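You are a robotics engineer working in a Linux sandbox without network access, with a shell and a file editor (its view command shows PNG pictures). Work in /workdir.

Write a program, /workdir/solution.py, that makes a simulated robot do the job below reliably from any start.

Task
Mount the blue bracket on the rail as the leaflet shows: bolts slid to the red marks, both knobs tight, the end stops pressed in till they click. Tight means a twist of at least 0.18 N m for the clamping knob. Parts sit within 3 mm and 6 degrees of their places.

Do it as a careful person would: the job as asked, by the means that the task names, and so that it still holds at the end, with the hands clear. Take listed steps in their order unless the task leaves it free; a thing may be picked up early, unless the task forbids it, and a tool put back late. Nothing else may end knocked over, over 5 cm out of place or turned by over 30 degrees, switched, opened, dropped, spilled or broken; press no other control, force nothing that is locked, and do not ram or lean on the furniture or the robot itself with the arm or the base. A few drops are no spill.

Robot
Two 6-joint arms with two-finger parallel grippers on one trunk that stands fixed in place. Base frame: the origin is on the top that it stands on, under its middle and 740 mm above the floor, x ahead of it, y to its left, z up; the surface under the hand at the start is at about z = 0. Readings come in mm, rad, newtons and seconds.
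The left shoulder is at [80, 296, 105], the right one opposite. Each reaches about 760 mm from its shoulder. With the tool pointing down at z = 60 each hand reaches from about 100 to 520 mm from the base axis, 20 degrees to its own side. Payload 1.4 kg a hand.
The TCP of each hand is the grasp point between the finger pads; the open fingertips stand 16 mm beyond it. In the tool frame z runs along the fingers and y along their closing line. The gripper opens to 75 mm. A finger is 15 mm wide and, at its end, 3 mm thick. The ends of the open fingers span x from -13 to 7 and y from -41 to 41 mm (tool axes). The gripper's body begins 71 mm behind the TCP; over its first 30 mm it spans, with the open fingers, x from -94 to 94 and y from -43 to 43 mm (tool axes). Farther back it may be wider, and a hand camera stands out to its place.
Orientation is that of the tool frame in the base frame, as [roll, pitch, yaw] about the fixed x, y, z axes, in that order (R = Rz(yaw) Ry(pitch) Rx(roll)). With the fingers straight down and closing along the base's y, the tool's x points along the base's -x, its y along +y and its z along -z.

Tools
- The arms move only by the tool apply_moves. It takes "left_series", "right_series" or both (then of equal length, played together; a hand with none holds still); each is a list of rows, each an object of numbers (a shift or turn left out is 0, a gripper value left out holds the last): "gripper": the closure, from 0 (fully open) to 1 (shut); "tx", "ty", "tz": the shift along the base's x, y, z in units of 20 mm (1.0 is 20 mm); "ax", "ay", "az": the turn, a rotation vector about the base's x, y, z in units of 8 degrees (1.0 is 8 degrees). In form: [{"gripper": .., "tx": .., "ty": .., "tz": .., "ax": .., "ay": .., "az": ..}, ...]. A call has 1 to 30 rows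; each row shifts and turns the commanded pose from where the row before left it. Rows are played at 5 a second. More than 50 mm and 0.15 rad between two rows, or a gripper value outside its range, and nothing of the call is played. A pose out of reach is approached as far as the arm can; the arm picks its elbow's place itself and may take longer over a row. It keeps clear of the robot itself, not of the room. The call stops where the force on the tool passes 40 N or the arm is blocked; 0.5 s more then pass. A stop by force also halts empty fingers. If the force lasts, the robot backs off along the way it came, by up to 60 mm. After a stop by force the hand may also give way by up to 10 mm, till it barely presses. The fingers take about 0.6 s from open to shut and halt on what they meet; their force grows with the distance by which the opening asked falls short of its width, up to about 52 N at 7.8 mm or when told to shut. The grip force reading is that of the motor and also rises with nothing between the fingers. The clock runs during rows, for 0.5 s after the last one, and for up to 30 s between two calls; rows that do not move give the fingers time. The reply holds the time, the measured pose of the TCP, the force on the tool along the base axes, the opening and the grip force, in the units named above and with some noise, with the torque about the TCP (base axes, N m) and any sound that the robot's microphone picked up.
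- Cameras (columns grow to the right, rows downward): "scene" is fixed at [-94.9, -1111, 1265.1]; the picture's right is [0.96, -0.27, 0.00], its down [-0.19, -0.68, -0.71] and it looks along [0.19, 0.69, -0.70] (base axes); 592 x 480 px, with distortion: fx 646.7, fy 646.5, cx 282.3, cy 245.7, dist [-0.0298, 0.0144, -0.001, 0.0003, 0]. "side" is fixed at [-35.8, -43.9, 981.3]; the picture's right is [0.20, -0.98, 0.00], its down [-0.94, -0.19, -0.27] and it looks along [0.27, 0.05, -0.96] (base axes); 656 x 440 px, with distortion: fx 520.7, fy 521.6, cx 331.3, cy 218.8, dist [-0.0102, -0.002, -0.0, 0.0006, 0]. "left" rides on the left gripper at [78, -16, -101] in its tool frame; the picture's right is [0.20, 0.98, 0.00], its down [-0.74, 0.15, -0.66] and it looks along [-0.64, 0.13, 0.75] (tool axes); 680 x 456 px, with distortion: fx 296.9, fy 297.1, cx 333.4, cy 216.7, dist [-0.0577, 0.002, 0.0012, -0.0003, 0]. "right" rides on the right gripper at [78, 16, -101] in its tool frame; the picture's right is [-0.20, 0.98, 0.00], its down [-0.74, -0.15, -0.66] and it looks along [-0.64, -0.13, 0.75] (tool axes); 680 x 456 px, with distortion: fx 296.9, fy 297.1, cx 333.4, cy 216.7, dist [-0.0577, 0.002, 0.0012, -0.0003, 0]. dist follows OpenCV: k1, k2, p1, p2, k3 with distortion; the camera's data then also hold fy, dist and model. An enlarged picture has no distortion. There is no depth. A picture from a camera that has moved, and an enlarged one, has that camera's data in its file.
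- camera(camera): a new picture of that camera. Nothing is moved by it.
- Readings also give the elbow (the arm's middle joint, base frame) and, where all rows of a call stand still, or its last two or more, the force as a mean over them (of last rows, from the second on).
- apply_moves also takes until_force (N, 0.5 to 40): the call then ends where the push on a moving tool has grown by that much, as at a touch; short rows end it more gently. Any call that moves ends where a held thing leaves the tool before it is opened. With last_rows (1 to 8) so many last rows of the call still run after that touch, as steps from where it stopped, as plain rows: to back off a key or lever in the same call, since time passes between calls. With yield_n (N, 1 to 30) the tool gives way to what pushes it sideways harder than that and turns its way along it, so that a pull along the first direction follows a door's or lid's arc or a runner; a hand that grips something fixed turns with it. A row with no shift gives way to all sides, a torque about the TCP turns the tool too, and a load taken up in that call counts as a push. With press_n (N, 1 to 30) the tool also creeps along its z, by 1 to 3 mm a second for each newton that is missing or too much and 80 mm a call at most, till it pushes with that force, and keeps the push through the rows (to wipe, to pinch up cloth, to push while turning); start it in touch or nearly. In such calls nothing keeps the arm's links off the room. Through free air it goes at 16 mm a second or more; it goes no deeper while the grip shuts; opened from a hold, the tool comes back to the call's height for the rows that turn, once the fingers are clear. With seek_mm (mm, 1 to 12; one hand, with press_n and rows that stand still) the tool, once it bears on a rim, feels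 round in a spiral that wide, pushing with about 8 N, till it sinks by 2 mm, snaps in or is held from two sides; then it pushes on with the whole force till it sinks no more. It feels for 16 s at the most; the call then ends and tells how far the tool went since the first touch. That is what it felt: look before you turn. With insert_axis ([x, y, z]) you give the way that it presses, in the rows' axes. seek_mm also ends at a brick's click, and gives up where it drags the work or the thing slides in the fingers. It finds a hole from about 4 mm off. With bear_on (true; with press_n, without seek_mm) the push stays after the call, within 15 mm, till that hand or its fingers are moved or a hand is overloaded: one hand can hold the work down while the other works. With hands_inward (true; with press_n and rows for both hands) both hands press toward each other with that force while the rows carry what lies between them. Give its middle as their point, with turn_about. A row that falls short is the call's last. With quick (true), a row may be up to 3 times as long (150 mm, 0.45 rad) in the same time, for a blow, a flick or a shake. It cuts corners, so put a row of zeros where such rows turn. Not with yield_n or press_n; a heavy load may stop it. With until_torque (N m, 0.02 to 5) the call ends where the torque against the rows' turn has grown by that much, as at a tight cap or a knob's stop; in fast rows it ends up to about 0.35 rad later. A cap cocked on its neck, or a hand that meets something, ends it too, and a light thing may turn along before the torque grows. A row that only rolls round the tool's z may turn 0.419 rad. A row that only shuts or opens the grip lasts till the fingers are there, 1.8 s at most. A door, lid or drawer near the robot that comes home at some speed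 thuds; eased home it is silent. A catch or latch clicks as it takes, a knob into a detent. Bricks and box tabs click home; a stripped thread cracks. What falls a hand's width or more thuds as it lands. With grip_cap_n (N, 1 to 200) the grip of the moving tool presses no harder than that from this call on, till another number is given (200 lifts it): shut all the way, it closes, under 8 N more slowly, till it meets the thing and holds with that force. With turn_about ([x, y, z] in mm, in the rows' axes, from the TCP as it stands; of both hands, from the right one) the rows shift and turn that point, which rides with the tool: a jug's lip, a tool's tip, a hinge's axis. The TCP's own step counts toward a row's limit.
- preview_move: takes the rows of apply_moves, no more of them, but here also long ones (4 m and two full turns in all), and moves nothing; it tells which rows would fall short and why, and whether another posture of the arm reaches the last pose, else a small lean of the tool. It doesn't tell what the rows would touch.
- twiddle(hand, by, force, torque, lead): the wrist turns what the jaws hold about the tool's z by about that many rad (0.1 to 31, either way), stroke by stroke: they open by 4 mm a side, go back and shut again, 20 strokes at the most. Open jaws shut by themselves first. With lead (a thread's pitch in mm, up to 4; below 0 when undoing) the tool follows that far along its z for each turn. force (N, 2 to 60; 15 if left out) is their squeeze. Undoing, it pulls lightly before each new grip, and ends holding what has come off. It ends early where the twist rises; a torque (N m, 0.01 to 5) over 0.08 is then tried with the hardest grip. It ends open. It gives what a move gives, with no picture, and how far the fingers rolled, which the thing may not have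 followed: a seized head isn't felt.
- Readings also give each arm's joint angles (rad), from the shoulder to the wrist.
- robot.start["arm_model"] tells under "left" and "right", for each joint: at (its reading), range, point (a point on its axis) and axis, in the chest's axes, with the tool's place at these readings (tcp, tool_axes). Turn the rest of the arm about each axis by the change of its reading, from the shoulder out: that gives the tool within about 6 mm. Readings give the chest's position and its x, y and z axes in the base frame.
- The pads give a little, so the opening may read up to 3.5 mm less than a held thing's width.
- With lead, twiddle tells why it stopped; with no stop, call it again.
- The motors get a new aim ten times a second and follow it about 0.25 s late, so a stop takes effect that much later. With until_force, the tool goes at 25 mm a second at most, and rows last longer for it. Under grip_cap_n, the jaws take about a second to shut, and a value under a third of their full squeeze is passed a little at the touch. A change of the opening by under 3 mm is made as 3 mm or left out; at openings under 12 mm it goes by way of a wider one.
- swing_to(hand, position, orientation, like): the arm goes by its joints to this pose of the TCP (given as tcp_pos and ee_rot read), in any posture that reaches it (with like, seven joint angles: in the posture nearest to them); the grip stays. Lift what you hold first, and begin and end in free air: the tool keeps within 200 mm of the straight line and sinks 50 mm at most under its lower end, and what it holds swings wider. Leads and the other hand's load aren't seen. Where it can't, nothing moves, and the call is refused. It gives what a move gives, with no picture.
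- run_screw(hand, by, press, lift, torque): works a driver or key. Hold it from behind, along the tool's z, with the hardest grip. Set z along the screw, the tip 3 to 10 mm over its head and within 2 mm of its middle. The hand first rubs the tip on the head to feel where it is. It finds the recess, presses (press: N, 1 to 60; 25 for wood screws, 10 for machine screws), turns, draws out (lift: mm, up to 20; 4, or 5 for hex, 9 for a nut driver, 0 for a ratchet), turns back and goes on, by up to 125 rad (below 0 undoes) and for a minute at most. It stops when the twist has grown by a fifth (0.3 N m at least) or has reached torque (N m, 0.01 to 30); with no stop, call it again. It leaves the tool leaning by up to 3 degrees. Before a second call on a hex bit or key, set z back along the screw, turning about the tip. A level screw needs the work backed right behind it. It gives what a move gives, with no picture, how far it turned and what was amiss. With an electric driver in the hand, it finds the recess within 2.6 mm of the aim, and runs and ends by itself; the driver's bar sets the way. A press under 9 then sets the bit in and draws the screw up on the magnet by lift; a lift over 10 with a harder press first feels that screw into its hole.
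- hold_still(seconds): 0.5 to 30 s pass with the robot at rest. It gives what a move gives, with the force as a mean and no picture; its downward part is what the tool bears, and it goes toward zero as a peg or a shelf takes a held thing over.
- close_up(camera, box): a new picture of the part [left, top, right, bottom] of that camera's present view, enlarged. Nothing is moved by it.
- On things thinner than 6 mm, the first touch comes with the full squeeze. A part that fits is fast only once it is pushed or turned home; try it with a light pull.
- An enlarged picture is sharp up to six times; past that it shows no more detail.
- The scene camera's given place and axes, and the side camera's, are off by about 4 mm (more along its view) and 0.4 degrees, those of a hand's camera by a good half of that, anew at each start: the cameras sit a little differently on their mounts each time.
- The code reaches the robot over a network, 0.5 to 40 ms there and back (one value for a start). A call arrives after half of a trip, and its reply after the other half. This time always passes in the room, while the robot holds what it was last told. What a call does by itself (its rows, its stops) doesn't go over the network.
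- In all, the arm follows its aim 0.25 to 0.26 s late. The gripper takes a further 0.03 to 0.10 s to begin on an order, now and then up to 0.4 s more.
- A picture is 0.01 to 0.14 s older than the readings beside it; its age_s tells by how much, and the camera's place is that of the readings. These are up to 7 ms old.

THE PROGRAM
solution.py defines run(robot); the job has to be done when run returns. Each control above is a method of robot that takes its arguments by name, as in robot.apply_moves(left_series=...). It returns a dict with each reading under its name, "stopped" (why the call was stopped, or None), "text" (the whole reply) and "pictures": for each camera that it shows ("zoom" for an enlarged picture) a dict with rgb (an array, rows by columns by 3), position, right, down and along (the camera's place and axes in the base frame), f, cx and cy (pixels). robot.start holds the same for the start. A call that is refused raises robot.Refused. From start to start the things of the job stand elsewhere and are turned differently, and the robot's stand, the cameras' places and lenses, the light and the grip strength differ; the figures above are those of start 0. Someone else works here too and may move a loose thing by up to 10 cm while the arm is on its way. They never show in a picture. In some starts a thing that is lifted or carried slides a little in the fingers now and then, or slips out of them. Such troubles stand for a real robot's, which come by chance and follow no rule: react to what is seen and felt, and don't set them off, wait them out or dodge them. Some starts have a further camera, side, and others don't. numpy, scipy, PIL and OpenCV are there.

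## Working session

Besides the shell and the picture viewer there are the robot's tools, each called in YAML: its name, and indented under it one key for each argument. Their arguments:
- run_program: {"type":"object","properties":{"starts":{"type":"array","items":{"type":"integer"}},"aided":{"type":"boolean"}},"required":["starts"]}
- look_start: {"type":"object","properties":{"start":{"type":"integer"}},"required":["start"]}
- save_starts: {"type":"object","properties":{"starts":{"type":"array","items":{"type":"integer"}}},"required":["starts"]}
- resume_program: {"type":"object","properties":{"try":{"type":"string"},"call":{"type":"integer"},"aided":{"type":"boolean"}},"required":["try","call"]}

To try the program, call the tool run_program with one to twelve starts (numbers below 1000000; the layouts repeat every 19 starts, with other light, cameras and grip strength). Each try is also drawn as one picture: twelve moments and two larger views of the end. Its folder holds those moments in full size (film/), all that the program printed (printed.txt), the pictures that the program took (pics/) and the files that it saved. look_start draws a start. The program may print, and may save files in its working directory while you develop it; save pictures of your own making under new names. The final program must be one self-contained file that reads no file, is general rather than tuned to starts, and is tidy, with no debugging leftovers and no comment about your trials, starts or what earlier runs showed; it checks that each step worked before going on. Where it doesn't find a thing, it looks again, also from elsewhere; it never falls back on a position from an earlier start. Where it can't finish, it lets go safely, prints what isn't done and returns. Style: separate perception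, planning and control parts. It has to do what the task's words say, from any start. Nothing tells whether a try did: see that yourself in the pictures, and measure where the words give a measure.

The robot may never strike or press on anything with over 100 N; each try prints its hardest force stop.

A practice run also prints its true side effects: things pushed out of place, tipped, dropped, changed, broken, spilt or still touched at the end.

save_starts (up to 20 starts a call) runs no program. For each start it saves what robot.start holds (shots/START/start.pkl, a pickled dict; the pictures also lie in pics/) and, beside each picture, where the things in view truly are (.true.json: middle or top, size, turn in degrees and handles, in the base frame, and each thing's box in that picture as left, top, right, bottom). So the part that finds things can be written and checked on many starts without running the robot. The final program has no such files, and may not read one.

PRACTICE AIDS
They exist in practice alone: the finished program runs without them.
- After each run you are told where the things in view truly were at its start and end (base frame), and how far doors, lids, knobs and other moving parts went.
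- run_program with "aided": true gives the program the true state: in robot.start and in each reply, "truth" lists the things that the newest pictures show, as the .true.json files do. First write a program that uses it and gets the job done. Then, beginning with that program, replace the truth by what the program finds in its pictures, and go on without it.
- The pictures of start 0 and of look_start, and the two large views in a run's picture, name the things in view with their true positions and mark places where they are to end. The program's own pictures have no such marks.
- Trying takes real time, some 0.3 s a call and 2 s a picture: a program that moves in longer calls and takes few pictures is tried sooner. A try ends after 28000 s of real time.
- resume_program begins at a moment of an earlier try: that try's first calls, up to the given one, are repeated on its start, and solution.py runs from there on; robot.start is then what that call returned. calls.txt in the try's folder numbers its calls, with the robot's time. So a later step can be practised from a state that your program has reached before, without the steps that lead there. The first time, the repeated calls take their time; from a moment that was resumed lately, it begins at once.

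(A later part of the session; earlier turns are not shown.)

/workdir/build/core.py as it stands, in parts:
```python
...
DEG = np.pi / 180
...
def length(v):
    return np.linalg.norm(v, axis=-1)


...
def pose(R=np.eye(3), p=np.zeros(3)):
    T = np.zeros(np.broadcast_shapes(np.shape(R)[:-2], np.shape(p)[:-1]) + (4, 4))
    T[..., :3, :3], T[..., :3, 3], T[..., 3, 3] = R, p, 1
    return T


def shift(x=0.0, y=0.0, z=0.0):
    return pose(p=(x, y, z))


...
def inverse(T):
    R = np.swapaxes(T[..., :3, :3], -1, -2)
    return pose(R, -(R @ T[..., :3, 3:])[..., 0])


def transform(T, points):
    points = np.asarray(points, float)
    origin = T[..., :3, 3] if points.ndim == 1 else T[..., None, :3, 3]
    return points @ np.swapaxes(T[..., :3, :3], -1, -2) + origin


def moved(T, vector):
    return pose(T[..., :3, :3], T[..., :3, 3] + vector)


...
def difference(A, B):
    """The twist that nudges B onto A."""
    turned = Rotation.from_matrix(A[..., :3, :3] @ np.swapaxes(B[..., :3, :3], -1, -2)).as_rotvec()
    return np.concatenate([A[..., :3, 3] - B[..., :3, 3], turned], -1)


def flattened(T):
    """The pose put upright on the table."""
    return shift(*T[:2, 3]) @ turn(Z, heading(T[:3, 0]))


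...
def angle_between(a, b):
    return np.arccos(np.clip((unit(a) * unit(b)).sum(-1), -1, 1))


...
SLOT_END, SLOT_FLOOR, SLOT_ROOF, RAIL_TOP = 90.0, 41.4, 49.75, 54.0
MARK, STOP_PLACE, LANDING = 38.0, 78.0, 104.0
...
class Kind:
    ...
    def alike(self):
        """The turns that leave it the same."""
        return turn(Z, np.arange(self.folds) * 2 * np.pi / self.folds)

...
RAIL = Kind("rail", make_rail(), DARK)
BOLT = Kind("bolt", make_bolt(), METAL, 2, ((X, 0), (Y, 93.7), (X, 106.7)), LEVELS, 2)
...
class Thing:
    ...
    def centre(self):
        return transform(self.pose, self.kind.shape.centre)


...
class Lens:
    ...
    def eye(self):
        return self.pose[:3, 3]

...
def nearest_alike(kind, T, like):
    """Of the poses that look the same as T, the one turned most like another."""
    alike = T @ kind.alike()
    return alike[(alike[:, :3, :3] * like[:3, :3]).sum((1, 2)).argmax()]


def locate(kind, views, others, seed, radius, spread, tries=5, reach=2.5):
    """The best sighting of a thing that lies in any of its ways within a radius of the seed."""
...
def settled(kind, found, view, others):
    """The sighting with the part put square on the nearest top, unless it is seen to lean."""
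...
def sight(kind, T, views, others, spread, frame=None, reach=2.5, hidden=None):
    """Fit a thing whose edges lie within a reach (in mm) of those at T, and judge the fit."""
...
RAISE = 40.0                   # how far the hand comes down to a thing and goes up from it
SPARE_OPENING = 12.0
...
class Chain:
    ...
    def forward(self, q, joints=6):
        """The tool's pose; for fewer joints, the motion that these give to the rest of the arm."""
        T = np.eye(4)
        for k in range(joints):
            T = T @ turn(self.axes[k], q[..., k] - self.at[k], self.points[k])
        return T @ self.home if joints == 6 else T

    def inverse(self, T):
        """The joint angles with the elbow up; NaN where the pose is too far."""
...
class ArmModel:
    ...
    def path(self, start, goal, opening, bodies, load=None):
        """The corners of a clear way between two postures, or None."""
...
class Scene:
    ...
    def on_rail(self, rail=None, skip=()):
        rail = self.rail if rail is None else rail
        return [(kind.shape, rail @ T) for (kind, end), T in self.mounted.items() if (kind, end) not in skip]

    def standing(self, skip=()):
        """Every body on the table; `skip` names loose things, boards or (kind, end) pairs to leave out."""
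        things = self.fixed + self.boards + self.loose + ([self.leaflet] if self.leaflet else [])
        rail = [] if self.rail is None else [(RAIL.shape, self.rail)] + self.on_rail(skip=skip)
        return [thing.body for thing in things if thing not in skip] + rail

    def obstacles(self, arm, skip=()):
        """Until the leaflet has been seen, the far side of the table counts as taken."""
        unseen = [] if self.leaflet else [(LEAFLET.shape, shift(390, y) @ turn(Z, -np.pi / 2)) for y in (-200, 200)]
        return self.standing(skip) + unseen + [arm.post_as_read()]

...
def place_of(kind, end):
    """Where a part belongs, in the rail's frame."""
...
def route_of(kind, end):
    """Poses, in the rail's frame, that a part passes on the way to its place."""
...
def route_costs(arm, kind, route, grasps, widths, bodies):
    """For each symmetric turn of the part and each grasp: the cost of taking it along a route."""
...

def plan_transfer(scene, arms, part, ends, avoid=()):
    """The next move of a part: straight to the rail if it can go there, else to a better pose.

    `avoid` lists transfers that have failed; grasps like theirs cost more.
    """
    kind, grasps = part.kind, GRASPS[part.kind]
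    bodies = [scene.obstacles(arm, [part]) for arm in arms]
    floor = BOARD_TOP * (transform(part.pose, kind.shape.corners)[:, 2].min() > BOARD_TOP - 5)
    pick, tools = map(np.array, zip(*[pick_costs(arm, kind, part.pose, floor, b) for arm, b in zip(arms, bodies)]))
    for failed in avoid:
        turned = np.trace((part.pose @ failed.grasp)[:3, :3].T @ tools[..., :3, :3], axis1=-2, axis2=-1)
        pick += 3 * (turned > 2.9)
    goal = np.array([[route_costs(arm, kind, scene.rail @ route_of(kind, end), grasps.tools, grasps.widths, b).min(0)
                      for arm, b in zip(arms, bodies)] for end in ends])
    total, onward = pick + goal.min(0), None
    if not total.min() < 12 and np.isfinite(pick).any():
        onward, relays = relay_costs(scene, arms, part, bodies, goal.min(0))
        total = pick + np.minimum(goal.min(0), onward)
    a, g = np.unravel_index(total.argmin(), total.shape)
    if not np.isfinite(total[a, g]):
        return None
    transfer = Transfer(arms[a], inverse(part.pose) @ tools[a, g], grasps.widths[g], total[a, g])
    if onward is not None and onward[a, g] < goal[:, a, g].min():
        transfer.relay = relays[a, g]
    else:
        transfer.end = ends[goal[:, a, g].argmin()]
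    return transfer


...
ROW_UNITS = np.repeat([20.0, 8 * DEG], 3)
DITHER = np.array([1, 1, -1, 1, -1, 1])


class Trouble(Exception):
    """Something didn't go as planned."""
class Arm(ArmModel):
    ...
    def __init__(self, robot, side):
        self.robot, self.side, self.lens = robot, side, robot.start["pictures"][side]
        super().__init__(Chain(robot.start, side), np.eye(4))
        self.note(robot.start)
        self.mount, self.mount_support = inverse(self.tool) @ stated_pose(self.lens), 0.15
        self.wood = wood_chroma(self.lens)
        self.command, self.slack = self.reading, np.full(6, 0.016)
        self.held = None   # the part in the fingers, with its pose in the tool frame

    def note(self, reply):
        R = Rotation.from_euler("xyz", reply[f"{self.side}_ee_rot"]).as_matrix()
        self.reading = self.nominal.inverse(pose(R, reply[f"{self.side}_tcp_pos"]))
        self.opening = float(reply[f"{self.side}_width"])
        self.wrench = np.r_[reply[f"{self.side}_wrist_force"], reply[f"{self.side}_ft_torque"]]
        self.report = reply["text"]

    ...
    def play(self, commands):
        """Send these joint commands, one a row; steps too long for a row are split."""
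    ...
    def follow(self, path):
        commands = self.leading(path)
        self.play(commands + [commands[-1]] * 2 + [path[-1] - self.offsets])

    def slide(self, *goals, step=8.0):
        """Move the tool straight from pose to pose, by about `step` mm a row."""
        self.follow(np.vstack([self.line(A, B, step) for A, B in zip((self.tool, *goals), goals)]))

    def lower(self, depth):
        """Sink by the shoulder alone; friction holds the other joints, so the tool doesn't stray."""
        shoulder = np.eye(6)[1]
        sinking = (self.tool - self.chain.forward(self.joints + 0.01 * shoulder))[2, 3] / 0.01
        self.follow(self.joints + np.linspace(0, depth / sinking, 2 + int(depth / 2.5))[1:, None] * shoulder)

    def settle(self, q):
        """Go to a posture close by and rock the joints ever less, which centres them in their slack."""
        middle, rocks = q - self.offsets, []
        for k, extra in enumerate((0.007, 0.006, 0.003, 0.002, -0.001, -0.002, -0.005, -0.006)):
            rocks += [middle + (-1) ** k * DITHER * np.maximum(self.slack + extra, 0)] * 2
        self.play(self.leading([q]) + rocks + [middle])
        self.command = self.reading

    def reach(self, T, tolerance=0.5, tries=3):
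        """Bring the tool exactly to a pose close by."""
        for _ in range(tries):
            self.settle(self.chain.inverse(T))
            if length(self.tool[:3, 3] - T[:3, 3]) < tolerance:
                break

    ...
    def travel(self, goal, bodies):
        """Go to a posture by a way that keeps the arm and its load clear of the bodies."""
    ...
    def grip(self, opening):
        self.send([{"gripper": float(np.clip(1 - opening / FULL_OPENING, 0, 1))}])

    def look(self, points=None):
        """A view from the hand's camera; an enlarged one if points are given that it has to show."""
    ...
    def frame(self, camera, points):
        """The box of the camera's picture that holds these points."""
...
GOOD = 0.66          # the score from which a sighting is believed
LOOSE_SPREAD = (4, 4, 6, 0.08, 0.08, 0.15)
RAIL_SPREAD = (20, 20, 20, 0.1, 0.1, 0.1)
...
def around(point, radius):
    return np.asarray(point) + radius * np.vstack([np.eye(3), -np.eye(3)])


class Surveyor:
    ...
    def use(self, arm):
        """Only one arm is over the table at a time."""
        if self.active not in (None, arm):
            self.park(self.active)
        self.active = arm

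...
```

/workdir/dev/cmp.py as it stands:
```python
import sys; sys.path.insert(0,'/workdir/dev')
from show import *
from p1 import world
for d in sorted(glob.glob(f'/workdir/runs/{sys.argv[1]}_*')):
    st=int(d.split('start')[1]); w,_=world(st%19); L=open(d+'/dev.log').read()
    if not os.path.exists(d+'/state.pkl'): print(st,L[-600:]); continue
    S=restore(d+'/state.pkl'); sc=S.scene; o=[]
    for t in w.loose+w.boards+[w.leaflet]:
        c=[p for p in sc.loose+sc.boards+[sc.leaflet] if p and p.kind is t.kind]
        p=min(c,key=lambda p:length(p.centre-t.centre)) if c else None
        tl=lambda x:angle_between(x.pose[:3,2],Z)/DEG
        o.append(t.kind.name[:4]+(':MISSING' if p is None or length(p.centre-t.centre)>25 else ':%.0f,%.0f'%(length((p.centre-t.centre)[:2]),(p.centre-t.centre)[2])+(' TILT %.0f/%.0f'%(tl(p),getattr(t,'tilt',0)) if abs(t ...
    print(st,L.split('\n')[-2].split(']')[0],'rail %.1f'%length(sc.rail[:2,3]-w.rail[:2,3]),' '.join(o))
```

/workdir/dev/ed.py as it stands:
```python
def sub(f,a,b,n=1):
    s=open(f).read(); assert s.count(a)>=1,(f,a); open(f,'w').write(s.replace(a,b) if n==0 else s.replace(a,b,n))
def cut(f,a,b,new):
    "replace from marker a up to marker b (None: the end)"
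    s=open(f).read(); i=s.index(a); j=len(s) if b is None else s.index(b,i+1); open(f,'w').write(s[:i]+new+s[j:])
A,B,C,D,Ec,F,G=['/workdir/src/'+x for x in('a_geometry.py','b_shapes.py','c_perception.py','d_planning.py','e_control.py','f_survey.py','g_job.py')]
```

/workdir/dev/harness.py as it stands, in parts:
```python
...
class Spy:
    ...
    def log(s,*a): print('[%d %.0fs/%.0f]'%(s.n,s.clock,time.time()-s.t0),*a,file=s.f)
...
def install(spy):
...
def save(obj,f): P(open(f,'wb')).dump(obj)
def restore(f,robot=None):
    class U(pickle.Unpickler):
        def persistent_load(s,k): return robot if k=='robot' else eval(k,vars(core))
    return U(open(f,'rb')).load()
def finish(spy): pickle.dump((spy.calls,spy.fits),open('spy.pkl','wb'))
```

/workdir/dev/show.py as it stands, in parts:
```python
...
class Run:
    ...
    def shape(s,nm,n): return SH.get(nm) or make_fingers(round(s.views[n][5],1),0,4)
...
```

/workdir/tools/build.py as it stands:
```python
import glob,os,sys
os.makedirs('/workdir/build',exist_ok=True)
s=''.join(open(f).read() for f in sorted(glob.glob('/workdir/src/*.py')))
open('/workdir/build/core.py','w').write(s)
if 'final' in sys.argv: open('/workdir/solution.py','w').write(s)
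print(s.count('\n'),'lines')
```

View /workdir/tmp/a.png

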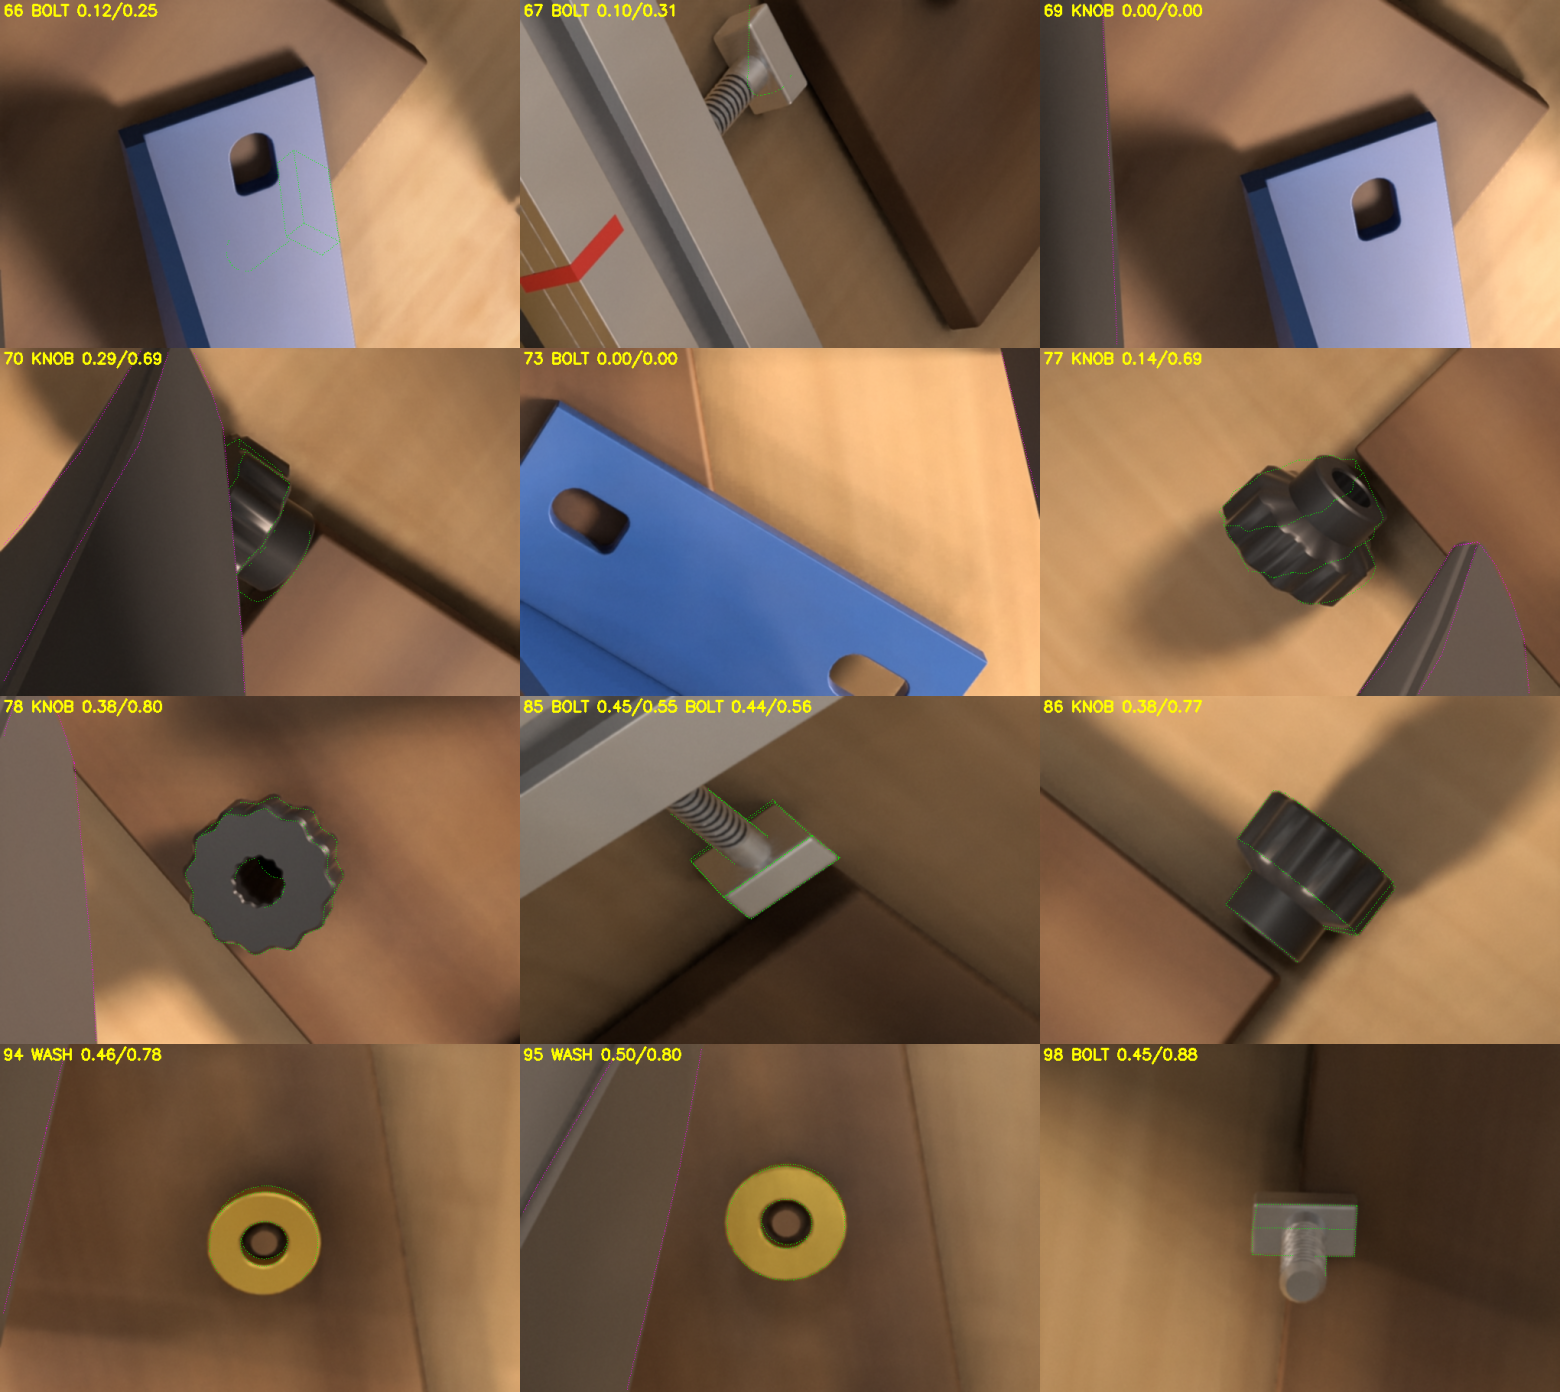

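```bash
cd /workdir; python - <<'E'
import sys; sys.path.insert(0,'dev')
from ed import *
cut(Ec,'    def lower(','    def settle(','''    def sunk(self, q, depth):
        """The posture with the tool so much lower by a turn of the shoulder alone."""
        rate = (self.chain.forward(q) - self.chain.forward(q + 0.01 * SHOULDER))[2, 3] / 0.01
        return q + np.multiply.outer(depth, SHOULDER) / rate

    def lower(self, depth):
        """Sink by the shoulder alone; friction holds the other joints, so the tool doesn't stray."""
        self.follow(self.sunk(self.joints, np.linspace(0, depth, 2 + int(depth / 2.5))[1:]))

    def relax(self):
        """Stop pushing on anything."""
        self.play([self.reading])

''')
sub(Ec,'DITHER = np.array([1, 1, -1, 1, -1, 1])\n','DITHER = np.array([1, 1, -1, 1, -1, 1])\nSHOULDER = np.eye(6)[1]\n')
sub(D,'''def plan_transfer(scene, arms, part, ends, avoid=()):
    """The next move of a part: straight to the rail if it can go there, else to a better pose.

    `avoid` lists transfers that have failed; grasps like theirs cost more.
    """''','''def plan_transfer(scene, arms, part, ends, biases=()):
    """The next move of a part: straight to the rail if it can go there, else to a better pose.

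    `biases` pairs earlier transfers with an extra cost for grasps like theirs.
    """''')
cut(D,'    for failed in avoid:','    goal = np','''    for earlier, extra in biases:
        a = arms.index(earlier.arm)
        turned = np.trace((part.pose @ earlier.grasp)[:3, :3].T @ tools[a, :, :3, :3], axis1=-2, axis2=-1)
        pick[a] += extra * (turned > (2.9 if extra > 0 else 2.99))
''')
open(G,'w').write('''

HELD_SPREAD = (1.2, 0.5, 1.2, 0.012, 0.025, 0.05)
SLIPPED_SPREAD = (3, 1, 4, 0.03, 0.15, 0.15)


class Handler(Surveyor):
    """Takes parts, keeps track of them in the fingers and brings them to poses on the rail."""

    def fetch(self, part, ends, failed):
        """Take a part in the way that suits its next move; returns that plan."""
        scene, liked = self.scene, []
        for _ in range(6):
            transfer = plan_transfer(scene, self.arms, part, ends, [(old, 3) for old in failed] + liked)
            if transfer is None:
                raise Trouble(f"no way to take the {part.kind.name}")
            arm, hover = transfer.arm, moved(part.pose @ transfer.grasp, RAISE * Z)
            off = difference(hover, arm.tool)
            log("plan", part.kind.name, arm.side, "%.1f" % transfer.cost, "end", transfer.end, "lean %.0f" % (angle_between(hover[:3, 2], -Z) / DEG), hover[:3, 3], None if transfer.relay is None else transfer.relay[:3, 3])
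            if liked and arm is self.active and length(off[:3]) < 10 and length(off[3:]) < 0.25:
                failed.append(transfer)
                self.take(transfer, part)
                return transfer
            self.use(arm)
            arm.grip(transfer.width + SPARE_OPENING)
            arm.travel(arm.chain.inverse(hover), scene.obstacles(arm))
            self.refresh(arm, part)
            liked = [(transfer, -1.5)]
        raise Trouble(f"the {part.kind.name} isn't seen clearly")

    def refresh(self, arm, part):
        """Look closely at a loose part; it is struck off if it is no longer there."""
        kind, others = part.kind, self.scene.standing([part, *self.scene.boards])
        view = arm.look(around(part.centre, 1.2 * kind.shape.radius + 6))
        seed = np.r_[part.centre[:2], transform(part.pose, kind.shape.corners)[:, 2].min()]
        found = max(sight(kind, part.pose, [view], others, LOOSE_SPREAD, reach=4),
                    locate(kind, [view], others, seed, 20, LOOSE_SPREAD), key=lambda s: s.score)
        if found.score < FAIR:
            self.scene.loose.remove(part)
            raise Trouble(f"the {kind.name} isn't where it was")
        part.pose = nearest_alike(kind, settled(kind, found, view, others).pose, part.pose)

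    def take(self, transfer, part):
        arm, grasp = transfer.arm, part.pose @ transfer.grasp
        arm.grip(transfer.width + SPARE_OPENING)
        arm.slide(moved(grasp, 25 * Z), grasp)
        arm.reach(grasp, 0.8, 2)
        log("at grasp", difference(arm.tool, grasp) * np.repeat([1, 1000], 3))
        arm.grip(0)
        log("width", arm.opening, transfer.width)
        arm.held, arm.width = Thing(part.kind, inverse(transfer.grasp)), transfer.width
        self.scene.loose.remove(part)
        arm.slide(moved(arm.tool, RAISE * Z), step=5)
        self.see_held(arm)

    def see_held(self, arm, others=()):
        """Renew the held part's pose in the fingers."""
        kind, T = arm.held.kind, arm.tool @ arm.held.pose
        if not -4.5 < arm.opening - arm.width < 2.5:
            raise Trouble(f"the {kind.name} isn't in the fingers")
        view = arm.look(around(transform(T, kind.shape.centre), kind.shape.radius + 6))
        found = sight(kind, T, [view], others, HELD_SPREAD, arm.tool @ shift(z=10))
        log("held", difference(inverse(arm.tool) @ found.pose, arm.held.pose) * np.repeat([1, 1000], 3))
        arm.held.pose = inverse(arm.tool) @ found.pose

    def see_rail(self, arm):
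        """The rail's pose as this arm sees it now."""
        scene = self.scene
        others = scene.on_rail() + ([(arm.held.kind.shape, arm.tool @ arm.held.pose)] if arm.held else [])
        found = sight(RAIL, scene.rail, [arm.look()], others, (3, 3, 2, 0.008, 0.008, 0.01), reach=4)
        if found.support < 0.3:
            raise Trouble("the rail isn't where it was")
        scene.rail = flattened(found.pose)
        return found.pose

    def carry(self, arm, end):
        """Bring the held part over the start of its route, turned in the handiest of its alike ways."""
        held, bodies = arm.held, self.scene.obstacles(arm)
        route = self.scene.rail @ route_of(held.kind, end)
        costs = route_costs(arm, held.kind, route, inverse(held.pose)[None], arm.width, bodies)[:, 0]
        if not np.isfinite(costs.min()):
            raise Trouble(f"the {held.kind.name} can't be brought to its place in this grasp")
        held.pose = held.pose @ inverse(held.kind.alike()[costs.argmin()])
        arm.travel(arm.chain.inverse(route[0] @ inverse(held.pose)), bodies)

    def aim(self, arm, goal, height):
        """Hold the part so that lowering it by `height` takes it to a goal in the rail's frame."""
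        for _ in range(5):
            self.see_held(arm)
            rail = self.see_rail(arm)
            q = arm.sunk(arm.chain.inverse(rail @ goal @ inverse(arm.held.pose)), -height)
            off = difference(arm.chain.forward(q) @ arm.held.pose, arm.tool @ arm.held.pose)
            log("aim", off * np.repeat([1, 1000], 3))
            if length(off[:2]) < 0.5 and abs(off[2]) < 1 and length(off[3:]) < 0.02:
                break
            if length(off[:3]) > 5:
                arm.slide(arm.chain.forward(q))
            arm.settle(q)
        return rail

    def release(self, arm):
        arm.relax()
        arm.grip(arm.width + 9)
        arm.held = None
        arm.slide(moved(arm.tool, RAISE * Z), step=5)

    def see_mounted(self, arm, kind, end, rail, spread, reach=3.0):
        """Fit a part at its place on the rail; returns its sighting, in the rail's frame."""
        T = rail @ self.scene.mounted.get((kind, end), place_of(kind, end))
        view = arm.look(around(transform(T, kind.shape.centre), kind.shape.radius + 8))
        others = [(RAIL.shape, rail)] + self.scene.on_rail(rail, [(kind, end)])
        found = sight(kind, T, [view], others, spread, pose(rail[:3, :3], T[:3, 3]), reach)
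        found.pose = inverse(rail) @ found.pose
        log("mounted", kind.name, end, difference(found.pose, place_of(kind, end)) * np.repeat([1, 1000], 3))
        return found


class Fitter(Handler):
    """Mounts the parts."""

    def held_on(self, arm, rail):
        return inverse(rail) @ arm.tool @ arm.held.pose

    def slide_held(self, arm, rail, *goals, step=3.0):
        arm.slide(*[rail @ goal @ inverse(arm.held.pose) for goal in goals], step=step)
        log("slid", difference(self.held_on(arm, rail), goals[-1]) * np.repeat([1, 1000], 3), arm.wrench[:3])

    def mount_bolt(self, arm, end):
        def at(x):
            return shift(end * x, 0, SLOT_FLOOR - 0.7)

        rail = self.aim(arm, shift(end * LANDING, 0, SLOT_FLOOR), 5)
        arm.lower(6)
        log("lowered", self.held_on(arm, rail)[:3, 3])
        self.slide_held(arm, rail, at(98), at(78))
        self.slide_held(arm, rail, at(MARK))
        for _ in range(3):
            rail = self.see_rail(arm)
            self.see_held(arm, [(RAIL.shape, rail)])
            log("bolt at", self.held_on(arm, rail)[:3, 3])
            if abs(self.held_on(arm, rail)[0, 3] - end * MARK) < 0.7:
                break
            self.slide_held(arm, rail, at(MARK))
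        self.release(arm)
        found = self.see_mounted(arm, BOLT, end, self.see_rail(arm), (2, 0.4, 0.2, 0.005, 0.005, 0.05))
        self.scene.mounted[BOLT, end] = found.pose
''')
sub(F,'LOOSE_SPREAD =','FAIR = 0.5           # the same for a thing that is expected where it is seen\nLOOSE_SPREAD =')
sub(Ec,'''        self.held = None   # the part in the fingers, with its pose in the tool frame''','''        self.held, self.width = None, 0.0   # the part in the fingers, posed in the tool frame, and its width''')
E
python tools/build.py; cat >> dev/harness.py <<'E'
def resumed(spy,f):
    s=restore(f,spy); s.__class__=core.Fitter
    for a in s.arms: a.note(spy.start)
    return s
def mark(spy,s,name): save(s,name+'.pkl'); spy.log('MARK',name,'call',spy.n)
E
cat > solution.py <<'E'
import sys; sys.path.insert(0,'/workdir/dev')
from harness import *
from core import *
def run(robot):
    spy=Spy(robot,107); install(spy)
    try:
        s=resumed(spy,'/workdir/runs/017_start0/state.pkl'); ends=[-1,1]
        for part in [p for p in s.scene.loose if p.kind is BOLT]:
            t=s.fetch(part,ends,[]); s.carry(t.arm,t.end); s.mount_bolt(t.arm,t.end); ends.remove(t.end); mark(spy,s,'bolt%d'%len(ends))
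    except Exception: spy.log(traceback.format_exc())
    finish(spy)
E
```

```text
1614 lines
```

resume_program:
  try: "017_start0"
  call: 107

```text
start 0: the program ran to its end; ended at 342 s after 88 calls; force stops 0; side effects: none; picture: runs/018_start0/film.png
truly, at the start (base frame, mm): slotted rail middle [198.0, 47.0, 27.0], turned 179.0 degrees; angle bracket middle [297.0, -205.0, 35.0], turned -90.0 degrees; short slot bolt middle [326.0, 322.0, 28.0], turned 74.0 degrees; gold washer middle [226.0, 305.0, 23.0], turned -111.0 degrees; short slot bolt middle [286.0, 302.0, 28.0], turned -78.0 degrees; gold washer middle [201.0, 239.0, 23.0], turned -111.0 degrees; clamping knob middle [209.0, -149.0, 24.0], turned -54.0 degrees; end stop middle [237.0, -315.0, 24.0], turned -90.0 degrees; clamping knob middle [236.0, -262.0, 24.0], turned 109.0 degrees; end stop middle [297.0, -315.0, 24.0], turned -90.0 degrees; rail leaflet middle [540.0, 120.0, 133.0], turned -74.0 degrees; bracket board middle [265.0, -240.0, 10.0], turned -90.0 degrees; short bolt board middle [250.0, 285.0, 12.0], turned -111.0 degrees
truly, at the end (base frame, mm): slotted rail middle [198.0, 47.0, 27.0], turned 179.0 degrees; angle bracket middle [297.0, -205.0, 35.0], turned -90.0 degrees; short slot bolt middle [158.0, 48.0, 58.0], turned -1.0 degrees; gold washer middle [226.0, 305.0, 23.0], turned -111.0 degrees; short slot bolt middle [237.0, 46.0, 58.0], turned 177.0 degrees; gold washer middle [201.0, 239.0, 23.0], turned -111.0 degrees; clamping knob middle [209.0, -149.0, 24.0], turned -54.0 degrees; end stop middle [237.0, -315.0, 24.0], turned -90.0 degrees; clamping knob middle [236.0, -262.0, 24.0], turned 109.0 degrees; end stop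 middle [297.0, -315.0, 24.0], turned -90.0 degrees; blue cloth middle [135.0, -682.0, 20.0], its own corners [[141.0, -562.0, 1.0], [179.0, -674.0, 3.0], [58.0, -740.0, 1.0], [79.0, -615.0, 1.0]], 29% lying open; short bolt board middle [250.0, 285.0, 12.0], turned -111.0 degrees; rail leaflet middle [540.0, 120.0, 133.0], turned -74.0 degrees; bracket board middle [265.0, -240.0, 10.0], turned -90.0 degrees
```

```bash
cd /workdir; cat $(ls -d runs/* | tail -1)/dev.log | cut -c1-150 | head -90
```

```text
[107 0s/1] plan bolt left 2.0 end 1 lean 0 [325.5 321.5  86.9] None
[110 204s/6]     sight BOLT pic 110 sup 0.45 col 0.83 strain 0.3 score 0.78 [327.7 322.9  25.6] tilt 0.7 0.0s
[110 204s/6]     locate BOLT pic 110 sup 0.44 col 0.83 strain 0.5 score 0.78 [327.7 323.   25.5] tilt 0.7 0.3s
[110 204s/6]     settled BOLT pic 110 sup 0.44 col 0.83 strain 0.7 score 0.77 [327.3 322.3  27. ] tilt 0.1 0.0s
[110 204s/7] plan bolt left 0.5 end 1 lean 0 [326.6 321.6  86.5] None
[114 217s/15] at grasp [ 0.2 -1.2 -1.   2.4  0.8  2.6]
[115 218s/17] width 8.2 10.0
[117 221s/21]     sight BOLT pic 117 sup 0.46 col 0.74 strain 2.6 score 0.74 [328.1 322.7  67. ] tilt 0.1 0.0s
[117 221s/21] held [-1.4  0.2 -0.9  4.1 -0.6  1.3]
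[119 226s/27]     sight BOLT pic 119 sup 0.40 col 0.34 strain 0.0 score 0.53 [94.8 47.1 91.2] tilt 0.7 0.0s
[119 226s/27] held [-0.   0.  -0.1  0.3  0.5  0.6]
[120 226s/28]     sight RAIL pic 120 sup 0.64 col 0.76 strain 0.7 score 0.95 [198.2  45.4  26.8] tilt 0.3 0.0s
[120 226s/28] aim [ -0.2  -0.4 -29.  -17.5 -12.9  -4.1]
[123 232s/37]     sight BOLT pic 123 sup 0.49 col 0.48 strain 0.4 score 0.68 [94.4 48.9 63.6] tilt 1.3 0.0s
[123 232s/37] held [ 0.3  0.  -0.6 -2.1 -1.6  3.5]
[124 232s/38]     sight RAIL pic 124 sup 0.59 col 0.75 strain 0.5 score 0.88 [198.8  45.   27. ] tilt 0.3 0.0s
[124 232s/38] aim [ 0.5 -2.8 -1.3 -3.7  1.2 10.1]
[126 237s/44]     sight BOLT pic 126 sup 0.54 col 0.49 strain 0.1 score 0.73 [93.9 46.4 61.7] tilt 1.5 0.0s
[126 237s/44] held [ 0.2  0.  -0.3 -0.7 -1.4 -2.9]
[127 237s/45]     sight RAIL pic 127 sup 0.61 col 0.77 strain 0.8 score 0.91 [198.9  45.5  27. ] tilt 0.4 0.0s
[127 237s/45] aim [ 1.1  0.3  0.4 -2.4  1.8 -1.6]
[129 241s/51]     sight BOLT pic 129 sup 0.54 col 0.48 strain 0.1 score 0.73 [95.8 46.3 62.5] tilt 1.8 0.0s
[129 241s/51] held [ 0.1 -0.  -0.2 -0.3 -2.2 -0.5]
[130 241s/52]     sight RAIL pic 130 sup 0.62 col 0.76 strain 0.6 score 0.92 [198.7  45.2  26.8] tilt 0.3 0.0s
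[130 241s/52] aim [-1.1  0.2 -0.5  2.3  2.8 -4.6]
[132 246s/58]     sight BOLT pic 132 sup 0.53 col 0.49 strain 0.0 score 0.73 [94.3 46.6 61.9] tilt 1.5 0.0s
[132 246s/58] held [ 0.  -0.   0.   0.2  0.5 -1.6]
[133 246s/59]     sight RAIL pic 133 sup 0.61 col 0.77 strain 0.5 score 0.92 [198.6  45.1  27. ] tilt 0.3 0.0s
[133 246s/59] aim [ 0.5 -0.4  0.4 -1.5 -0.7 -0.8]
[135 252s/67] lowered [103.8   1.   43.1]
[136 256s/71] slid [ 0.9 -0.1  0.7  6.2  5.6 -5.9] [-0.8  0.9 -0.6]
[137 260s/76] slid [ 1.3 -0.5  0.8  2.3  0.2 -4.6] [-0.5  0.9 -0.6]
[138 260s/77]     sight RAIL pic 138 sup 0.65 col 0.86 strain 0.6 score 0.99 [199.5  45.5  27.1] tilt 0.3 0.1s
[139 260s/78]     sight BOLT pic 139 sup 0.55 col 0.00 strain 0.3 score 0.55 [159.6  46.4  57.2] tilt 0.9 0.0s
[139 260s/78] held [ -0.4   0.    0.2  -2.2 -10.8   1.2]
[139 260s/78] bolt at [39.8  0.1 41.1]
[140 262s/80] slid [ 0.7 -0.1  0.5  2.1  3.4 -9.1] [-0.2 -0.7 -0.1]
[141 262s/81]     sight RAIL pic 141 sup 0.66 col 0.85 strain 0.7 score 1.00 [199.8  45.6  27.2] tilt 0.4 0.1s
[142 262s/81]     sight BOLT pic 142 sup 0.55 col 0.00 strain 0.0 score 0.55 [160.9  46.4  57.3] tilt 0.5 0.0s
[142 262s/81] held [-0.1  0.   0.1 -1.6 -2.7 -1.5]
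[142 262s/81] bolt at [38.8  0.  41. ]
[143 263s/83] slid [ 1.   0.2  0.5  3.1  2.2 -0.6] [-0.7  1.2 -1.1]
[144 263s/84]     sight RAIL pic 144 sup 0.66 col 0.86 strain 0.4 score 1.00 [199.7  45.9  27.3] tilt 0.3 0.1s
[145 263s/85]     sight BOLT pic 145 sup 0.55 col 0.00 strain 0.0 score 0.55 [160.9  46.3  57.5] tilt 0.5 0.0s
[145 263s/85] held [-0.1  0.   0.1 -0.6 -1.2 -0.4]
[145 263s/85] bolt at [38.8  0.4 41.1]
[146 265s/87] slid [ 1.3 -0.   0.6  3.2  0.8 -5.8] [-1.3  2.   0. ]
[150 270s/92]     sight RAIL pic 150 sup 0.65 col 0.86 strain 0.7 score 0.99 [198.8  46.   27.2] tilt 0.3 0.0s
[151 270s/93]     sight BOLT pic 151 sup 0.38 col 0.00 strain 1.5 score 0.37 [159.1  47.1  57.7] tilt 0.3 0.0s
[151 270s/93] mounted bolt 1 [ 1.8 -0.2 -0.   1.   2.2 14. ]
[151 270s/93] MARK bolt1 call 151
[151 270s/93] plan bolt left 2.1 end -1 lean 0 [286.5 306.   81.6] None
[154 275s/98]     sight BOLT pic 154 sup 0.42 col 0.77 strain 1.8 score 0.72 [288.1 301.8  24.1] tilt 4.4 0.0s
[154 275s/99]     locate BOLT pic 154 sup 0.48 col 0.80 strain 1.3 score 0.79 [287.8 302.   26.6] tilt 0.8 0.3s
[154 275s/99]     settled BOLT pic 154 sup 0.49 col 0.81 strain 0.6 score 0.81 [287.5 302.3  27.5] tilt 0.3 0.0s
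[154 275s/99] plan bolt left 0.5 end -1 lean 0 [286.8 302.9  87. ] None
[158 288s/108] at grasp [ 1.4 -0.2  0.3 -1.6 -4.9 -0.7]
[159 289s/109] width 8.2 10.0
[161 292s/114]     sight BOLT pic 161 sup 0.37 col 0.62 strain 0.8 score 0.62 [288.5 303.   68.6] tilt 0.6 0.0s
[161 292s/114] held [ 0.8  0.3  0.3  1.1  8.  -3.9]
[163 297s/120]     sight BOLT pic 163 sup 0.35 col 0.31 strain 0.4 score 0.47 [301.1  45.2  87.2] tilt 0.7 0.0s
[163 297s/120] held [-0.4 -0.1  0.4  4.6 -3.4  3.9]
[164 297s/121]     sight RAIL pic 164 sup 0.58 col 0.71 strain 0.3 score 0.86 [199.   45.7  27. ] tilt 0.1 0.0s
[164 297s/121] aim [  2.5  -2.6 -24.6 -12.6 -23.7   0.3]
[167 304s/129]     sight BOLT pic 167 sup 0.50 col 0.44 strain 0.0 score 0.67 [302.9  42.1  62.5] tilt 0.8 0.0s
[167 304s/129] held [ 0.1 -0.  -0.  -0.3 -0.1  3.5]
[168 304s/130]     sight RAIL pic 168 sup 0.57 col 0.74 strain 0.1 score 0.87 [199.4  45.3  27.1] tilt 0.1 0.0s
[168 304s/130] aim [ 0.8  0.5  0.2 -0.6 -5.3  9.2]
[170 308s/137]     sight BOLT pic 170 sup 0.52 col 0.47 strain 0.0 score 0.70 [302.6  43.3  60.8] tilt 0.7 0.0s
[170 308s/137] held [ 0.  -0.  -0.  -0.1 -0.4  2. ]
[171 308s/138]     sight RAIL pic 171 sup 0.58 col 0.73 strain 0.2 score 0.87 [199.9  46.   27.1] tilt 0.1 0.0s
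[171 308s/138] aim [ 1.6  0.1  1.9 -1.9 -4.3  4.7]
[173 313s/145]     sight BOLT pic 173 sup 0.48 col 0.45 strain 0.0 score 0.66 [304.6  42.9  63.7] tilt 1.1 0.0s
[173 313s/145] held [ 0.   0.  -0.  -0.   0.6  0.5]
[174 313s/146]     sight RAIL pic 174 sup 0.58 col 0.73 strain 0.2 score 0.87 [199.8  45.9  27. ] tilt 0.1 0.0s
[174 313s/146] aim [-0.6  0.3 -1.1 -1.2  2.9 -0.1]
[176 317s/151]     sight BOLT pic 176 sup 0.48 col 0.48 strain 0.0 score 0.68 [304.3  44.9  61.4] tilt 0.8 0.0s
[176 317s/151] held [ 0.   0.  -0.  -0.1 -0.2  2.4]
[177 317s/152]     sight RAIL pic 177 sup 0.58 col 0.73 strain 0.3 score 0.87 [200.1  45.9  26.9] tilt 0.1 0.0s
[177 317s/152] aim [ 0.  -1.3  1.2 -3.  -1.5  1.6]
[179 324s/160] lowered [-103.8    1.5   45.1]
[180 327s/165] slid [-3.5  1.3  0.2  4.3  9.6  6.1] [ 1.2 -0.8 -0.7]
[181 332s/171] slid [-1.6  1.1  0.2 11.4  2.4  6.3] [ 0.2  0.8 -1.5]
[182 332s/172]     sight RAIL pic 182 sup 0.64 col 0.70 strain 0.5 score 0.92 [198.7  45.6  27.1] tilt 0.0 0.1s
[183 332s/173]     sight BOLT pic 183 sup 0.53 col 0.00 strain 0.2 score 0.53 [239.7  44.5  57.1] tilt 0.8 0.0s
[183 332s/173] held [  0.2  -0.   -0.2  -0.3   4.7 -15.4]
[183 332s/173] bolt at [-41.2   0.4  41. ]
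[184 334s/175] slid [-1.6  0.7  0.4  7.5  3.3  3.6] [ 0.6  0.7 -0.7]
[185 334s/176]     sight RAIL pic 185 sup 0.65 col 0.72 strain 0.2 score 0.94 [198.7  45.1  27.1] tilt 0.2 0.1s
[186 334s/177]     sight BOLT pic 186 sup 0.53 col 0.00 strain 0.1 score 0.53 [238.3  44.2  57.4] tilt 0.4 0.0s
```

```bash
cd /workdir && wc -l src/*.py dev/*.py && cat solution.py
```

```text
   197 src/a_geometry.py
   151 src/b_shapes.py
   342 src/c_perception.py
   386 src/d_planning.py
   212 src/e_control.py
   180 src/f_survey.py
   146 src/g_job.py
   188 dev/a_geometry.py
    10 dev/c1.py
    13 dev/c2.py
    24 dev/c3.py
    22 dev/c4.py
    13 dev/c5.py
    13 dev/cmp.py
     6 dev/ed.py
    11 dev/f2.py
    62 dev/harness.py
    16 dev/k1.py
    58 dev/kin0.py
    36 dev/models0.py
    26 dev/models1.py
    43 dev/p1.py
    44 dev/show.py
    16 dev/t1.py
    42 dev/t10.py
    16 dev/t2.py
    19 dev/t3.py
    26 dev/t4.py
    11 dev/t5.py
    19 dev/t6.py
    13 dev/t7.py
    16 dev/t8.py
    13 dev/t9.py
     7 dev/truth.py
   114 dev/vis0.py
  2511 total
import sys; sys.path.insert(0,'/workdir/dev')
from harness import *
from core import *
def run(robot):
    spy=Spy(robot,107); install(spy)
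    try:
        s=resumed(spy,'/workdir/runs/017_start0/state.pkl'); ends=[-1,1]
        for part in [p for p in s.scene.loose if p.kind is BOLT]:
            t=s.fetch(part,ends,[]); s.carry(t.arm,t.end); s.mount_bolt(t.arm,t.end); ends.remove(t.end); mark(spy,s,'bolt%d'%len(ends))
    except Exception: spy.log(traceback.format_exc())
    finish(spy)
```

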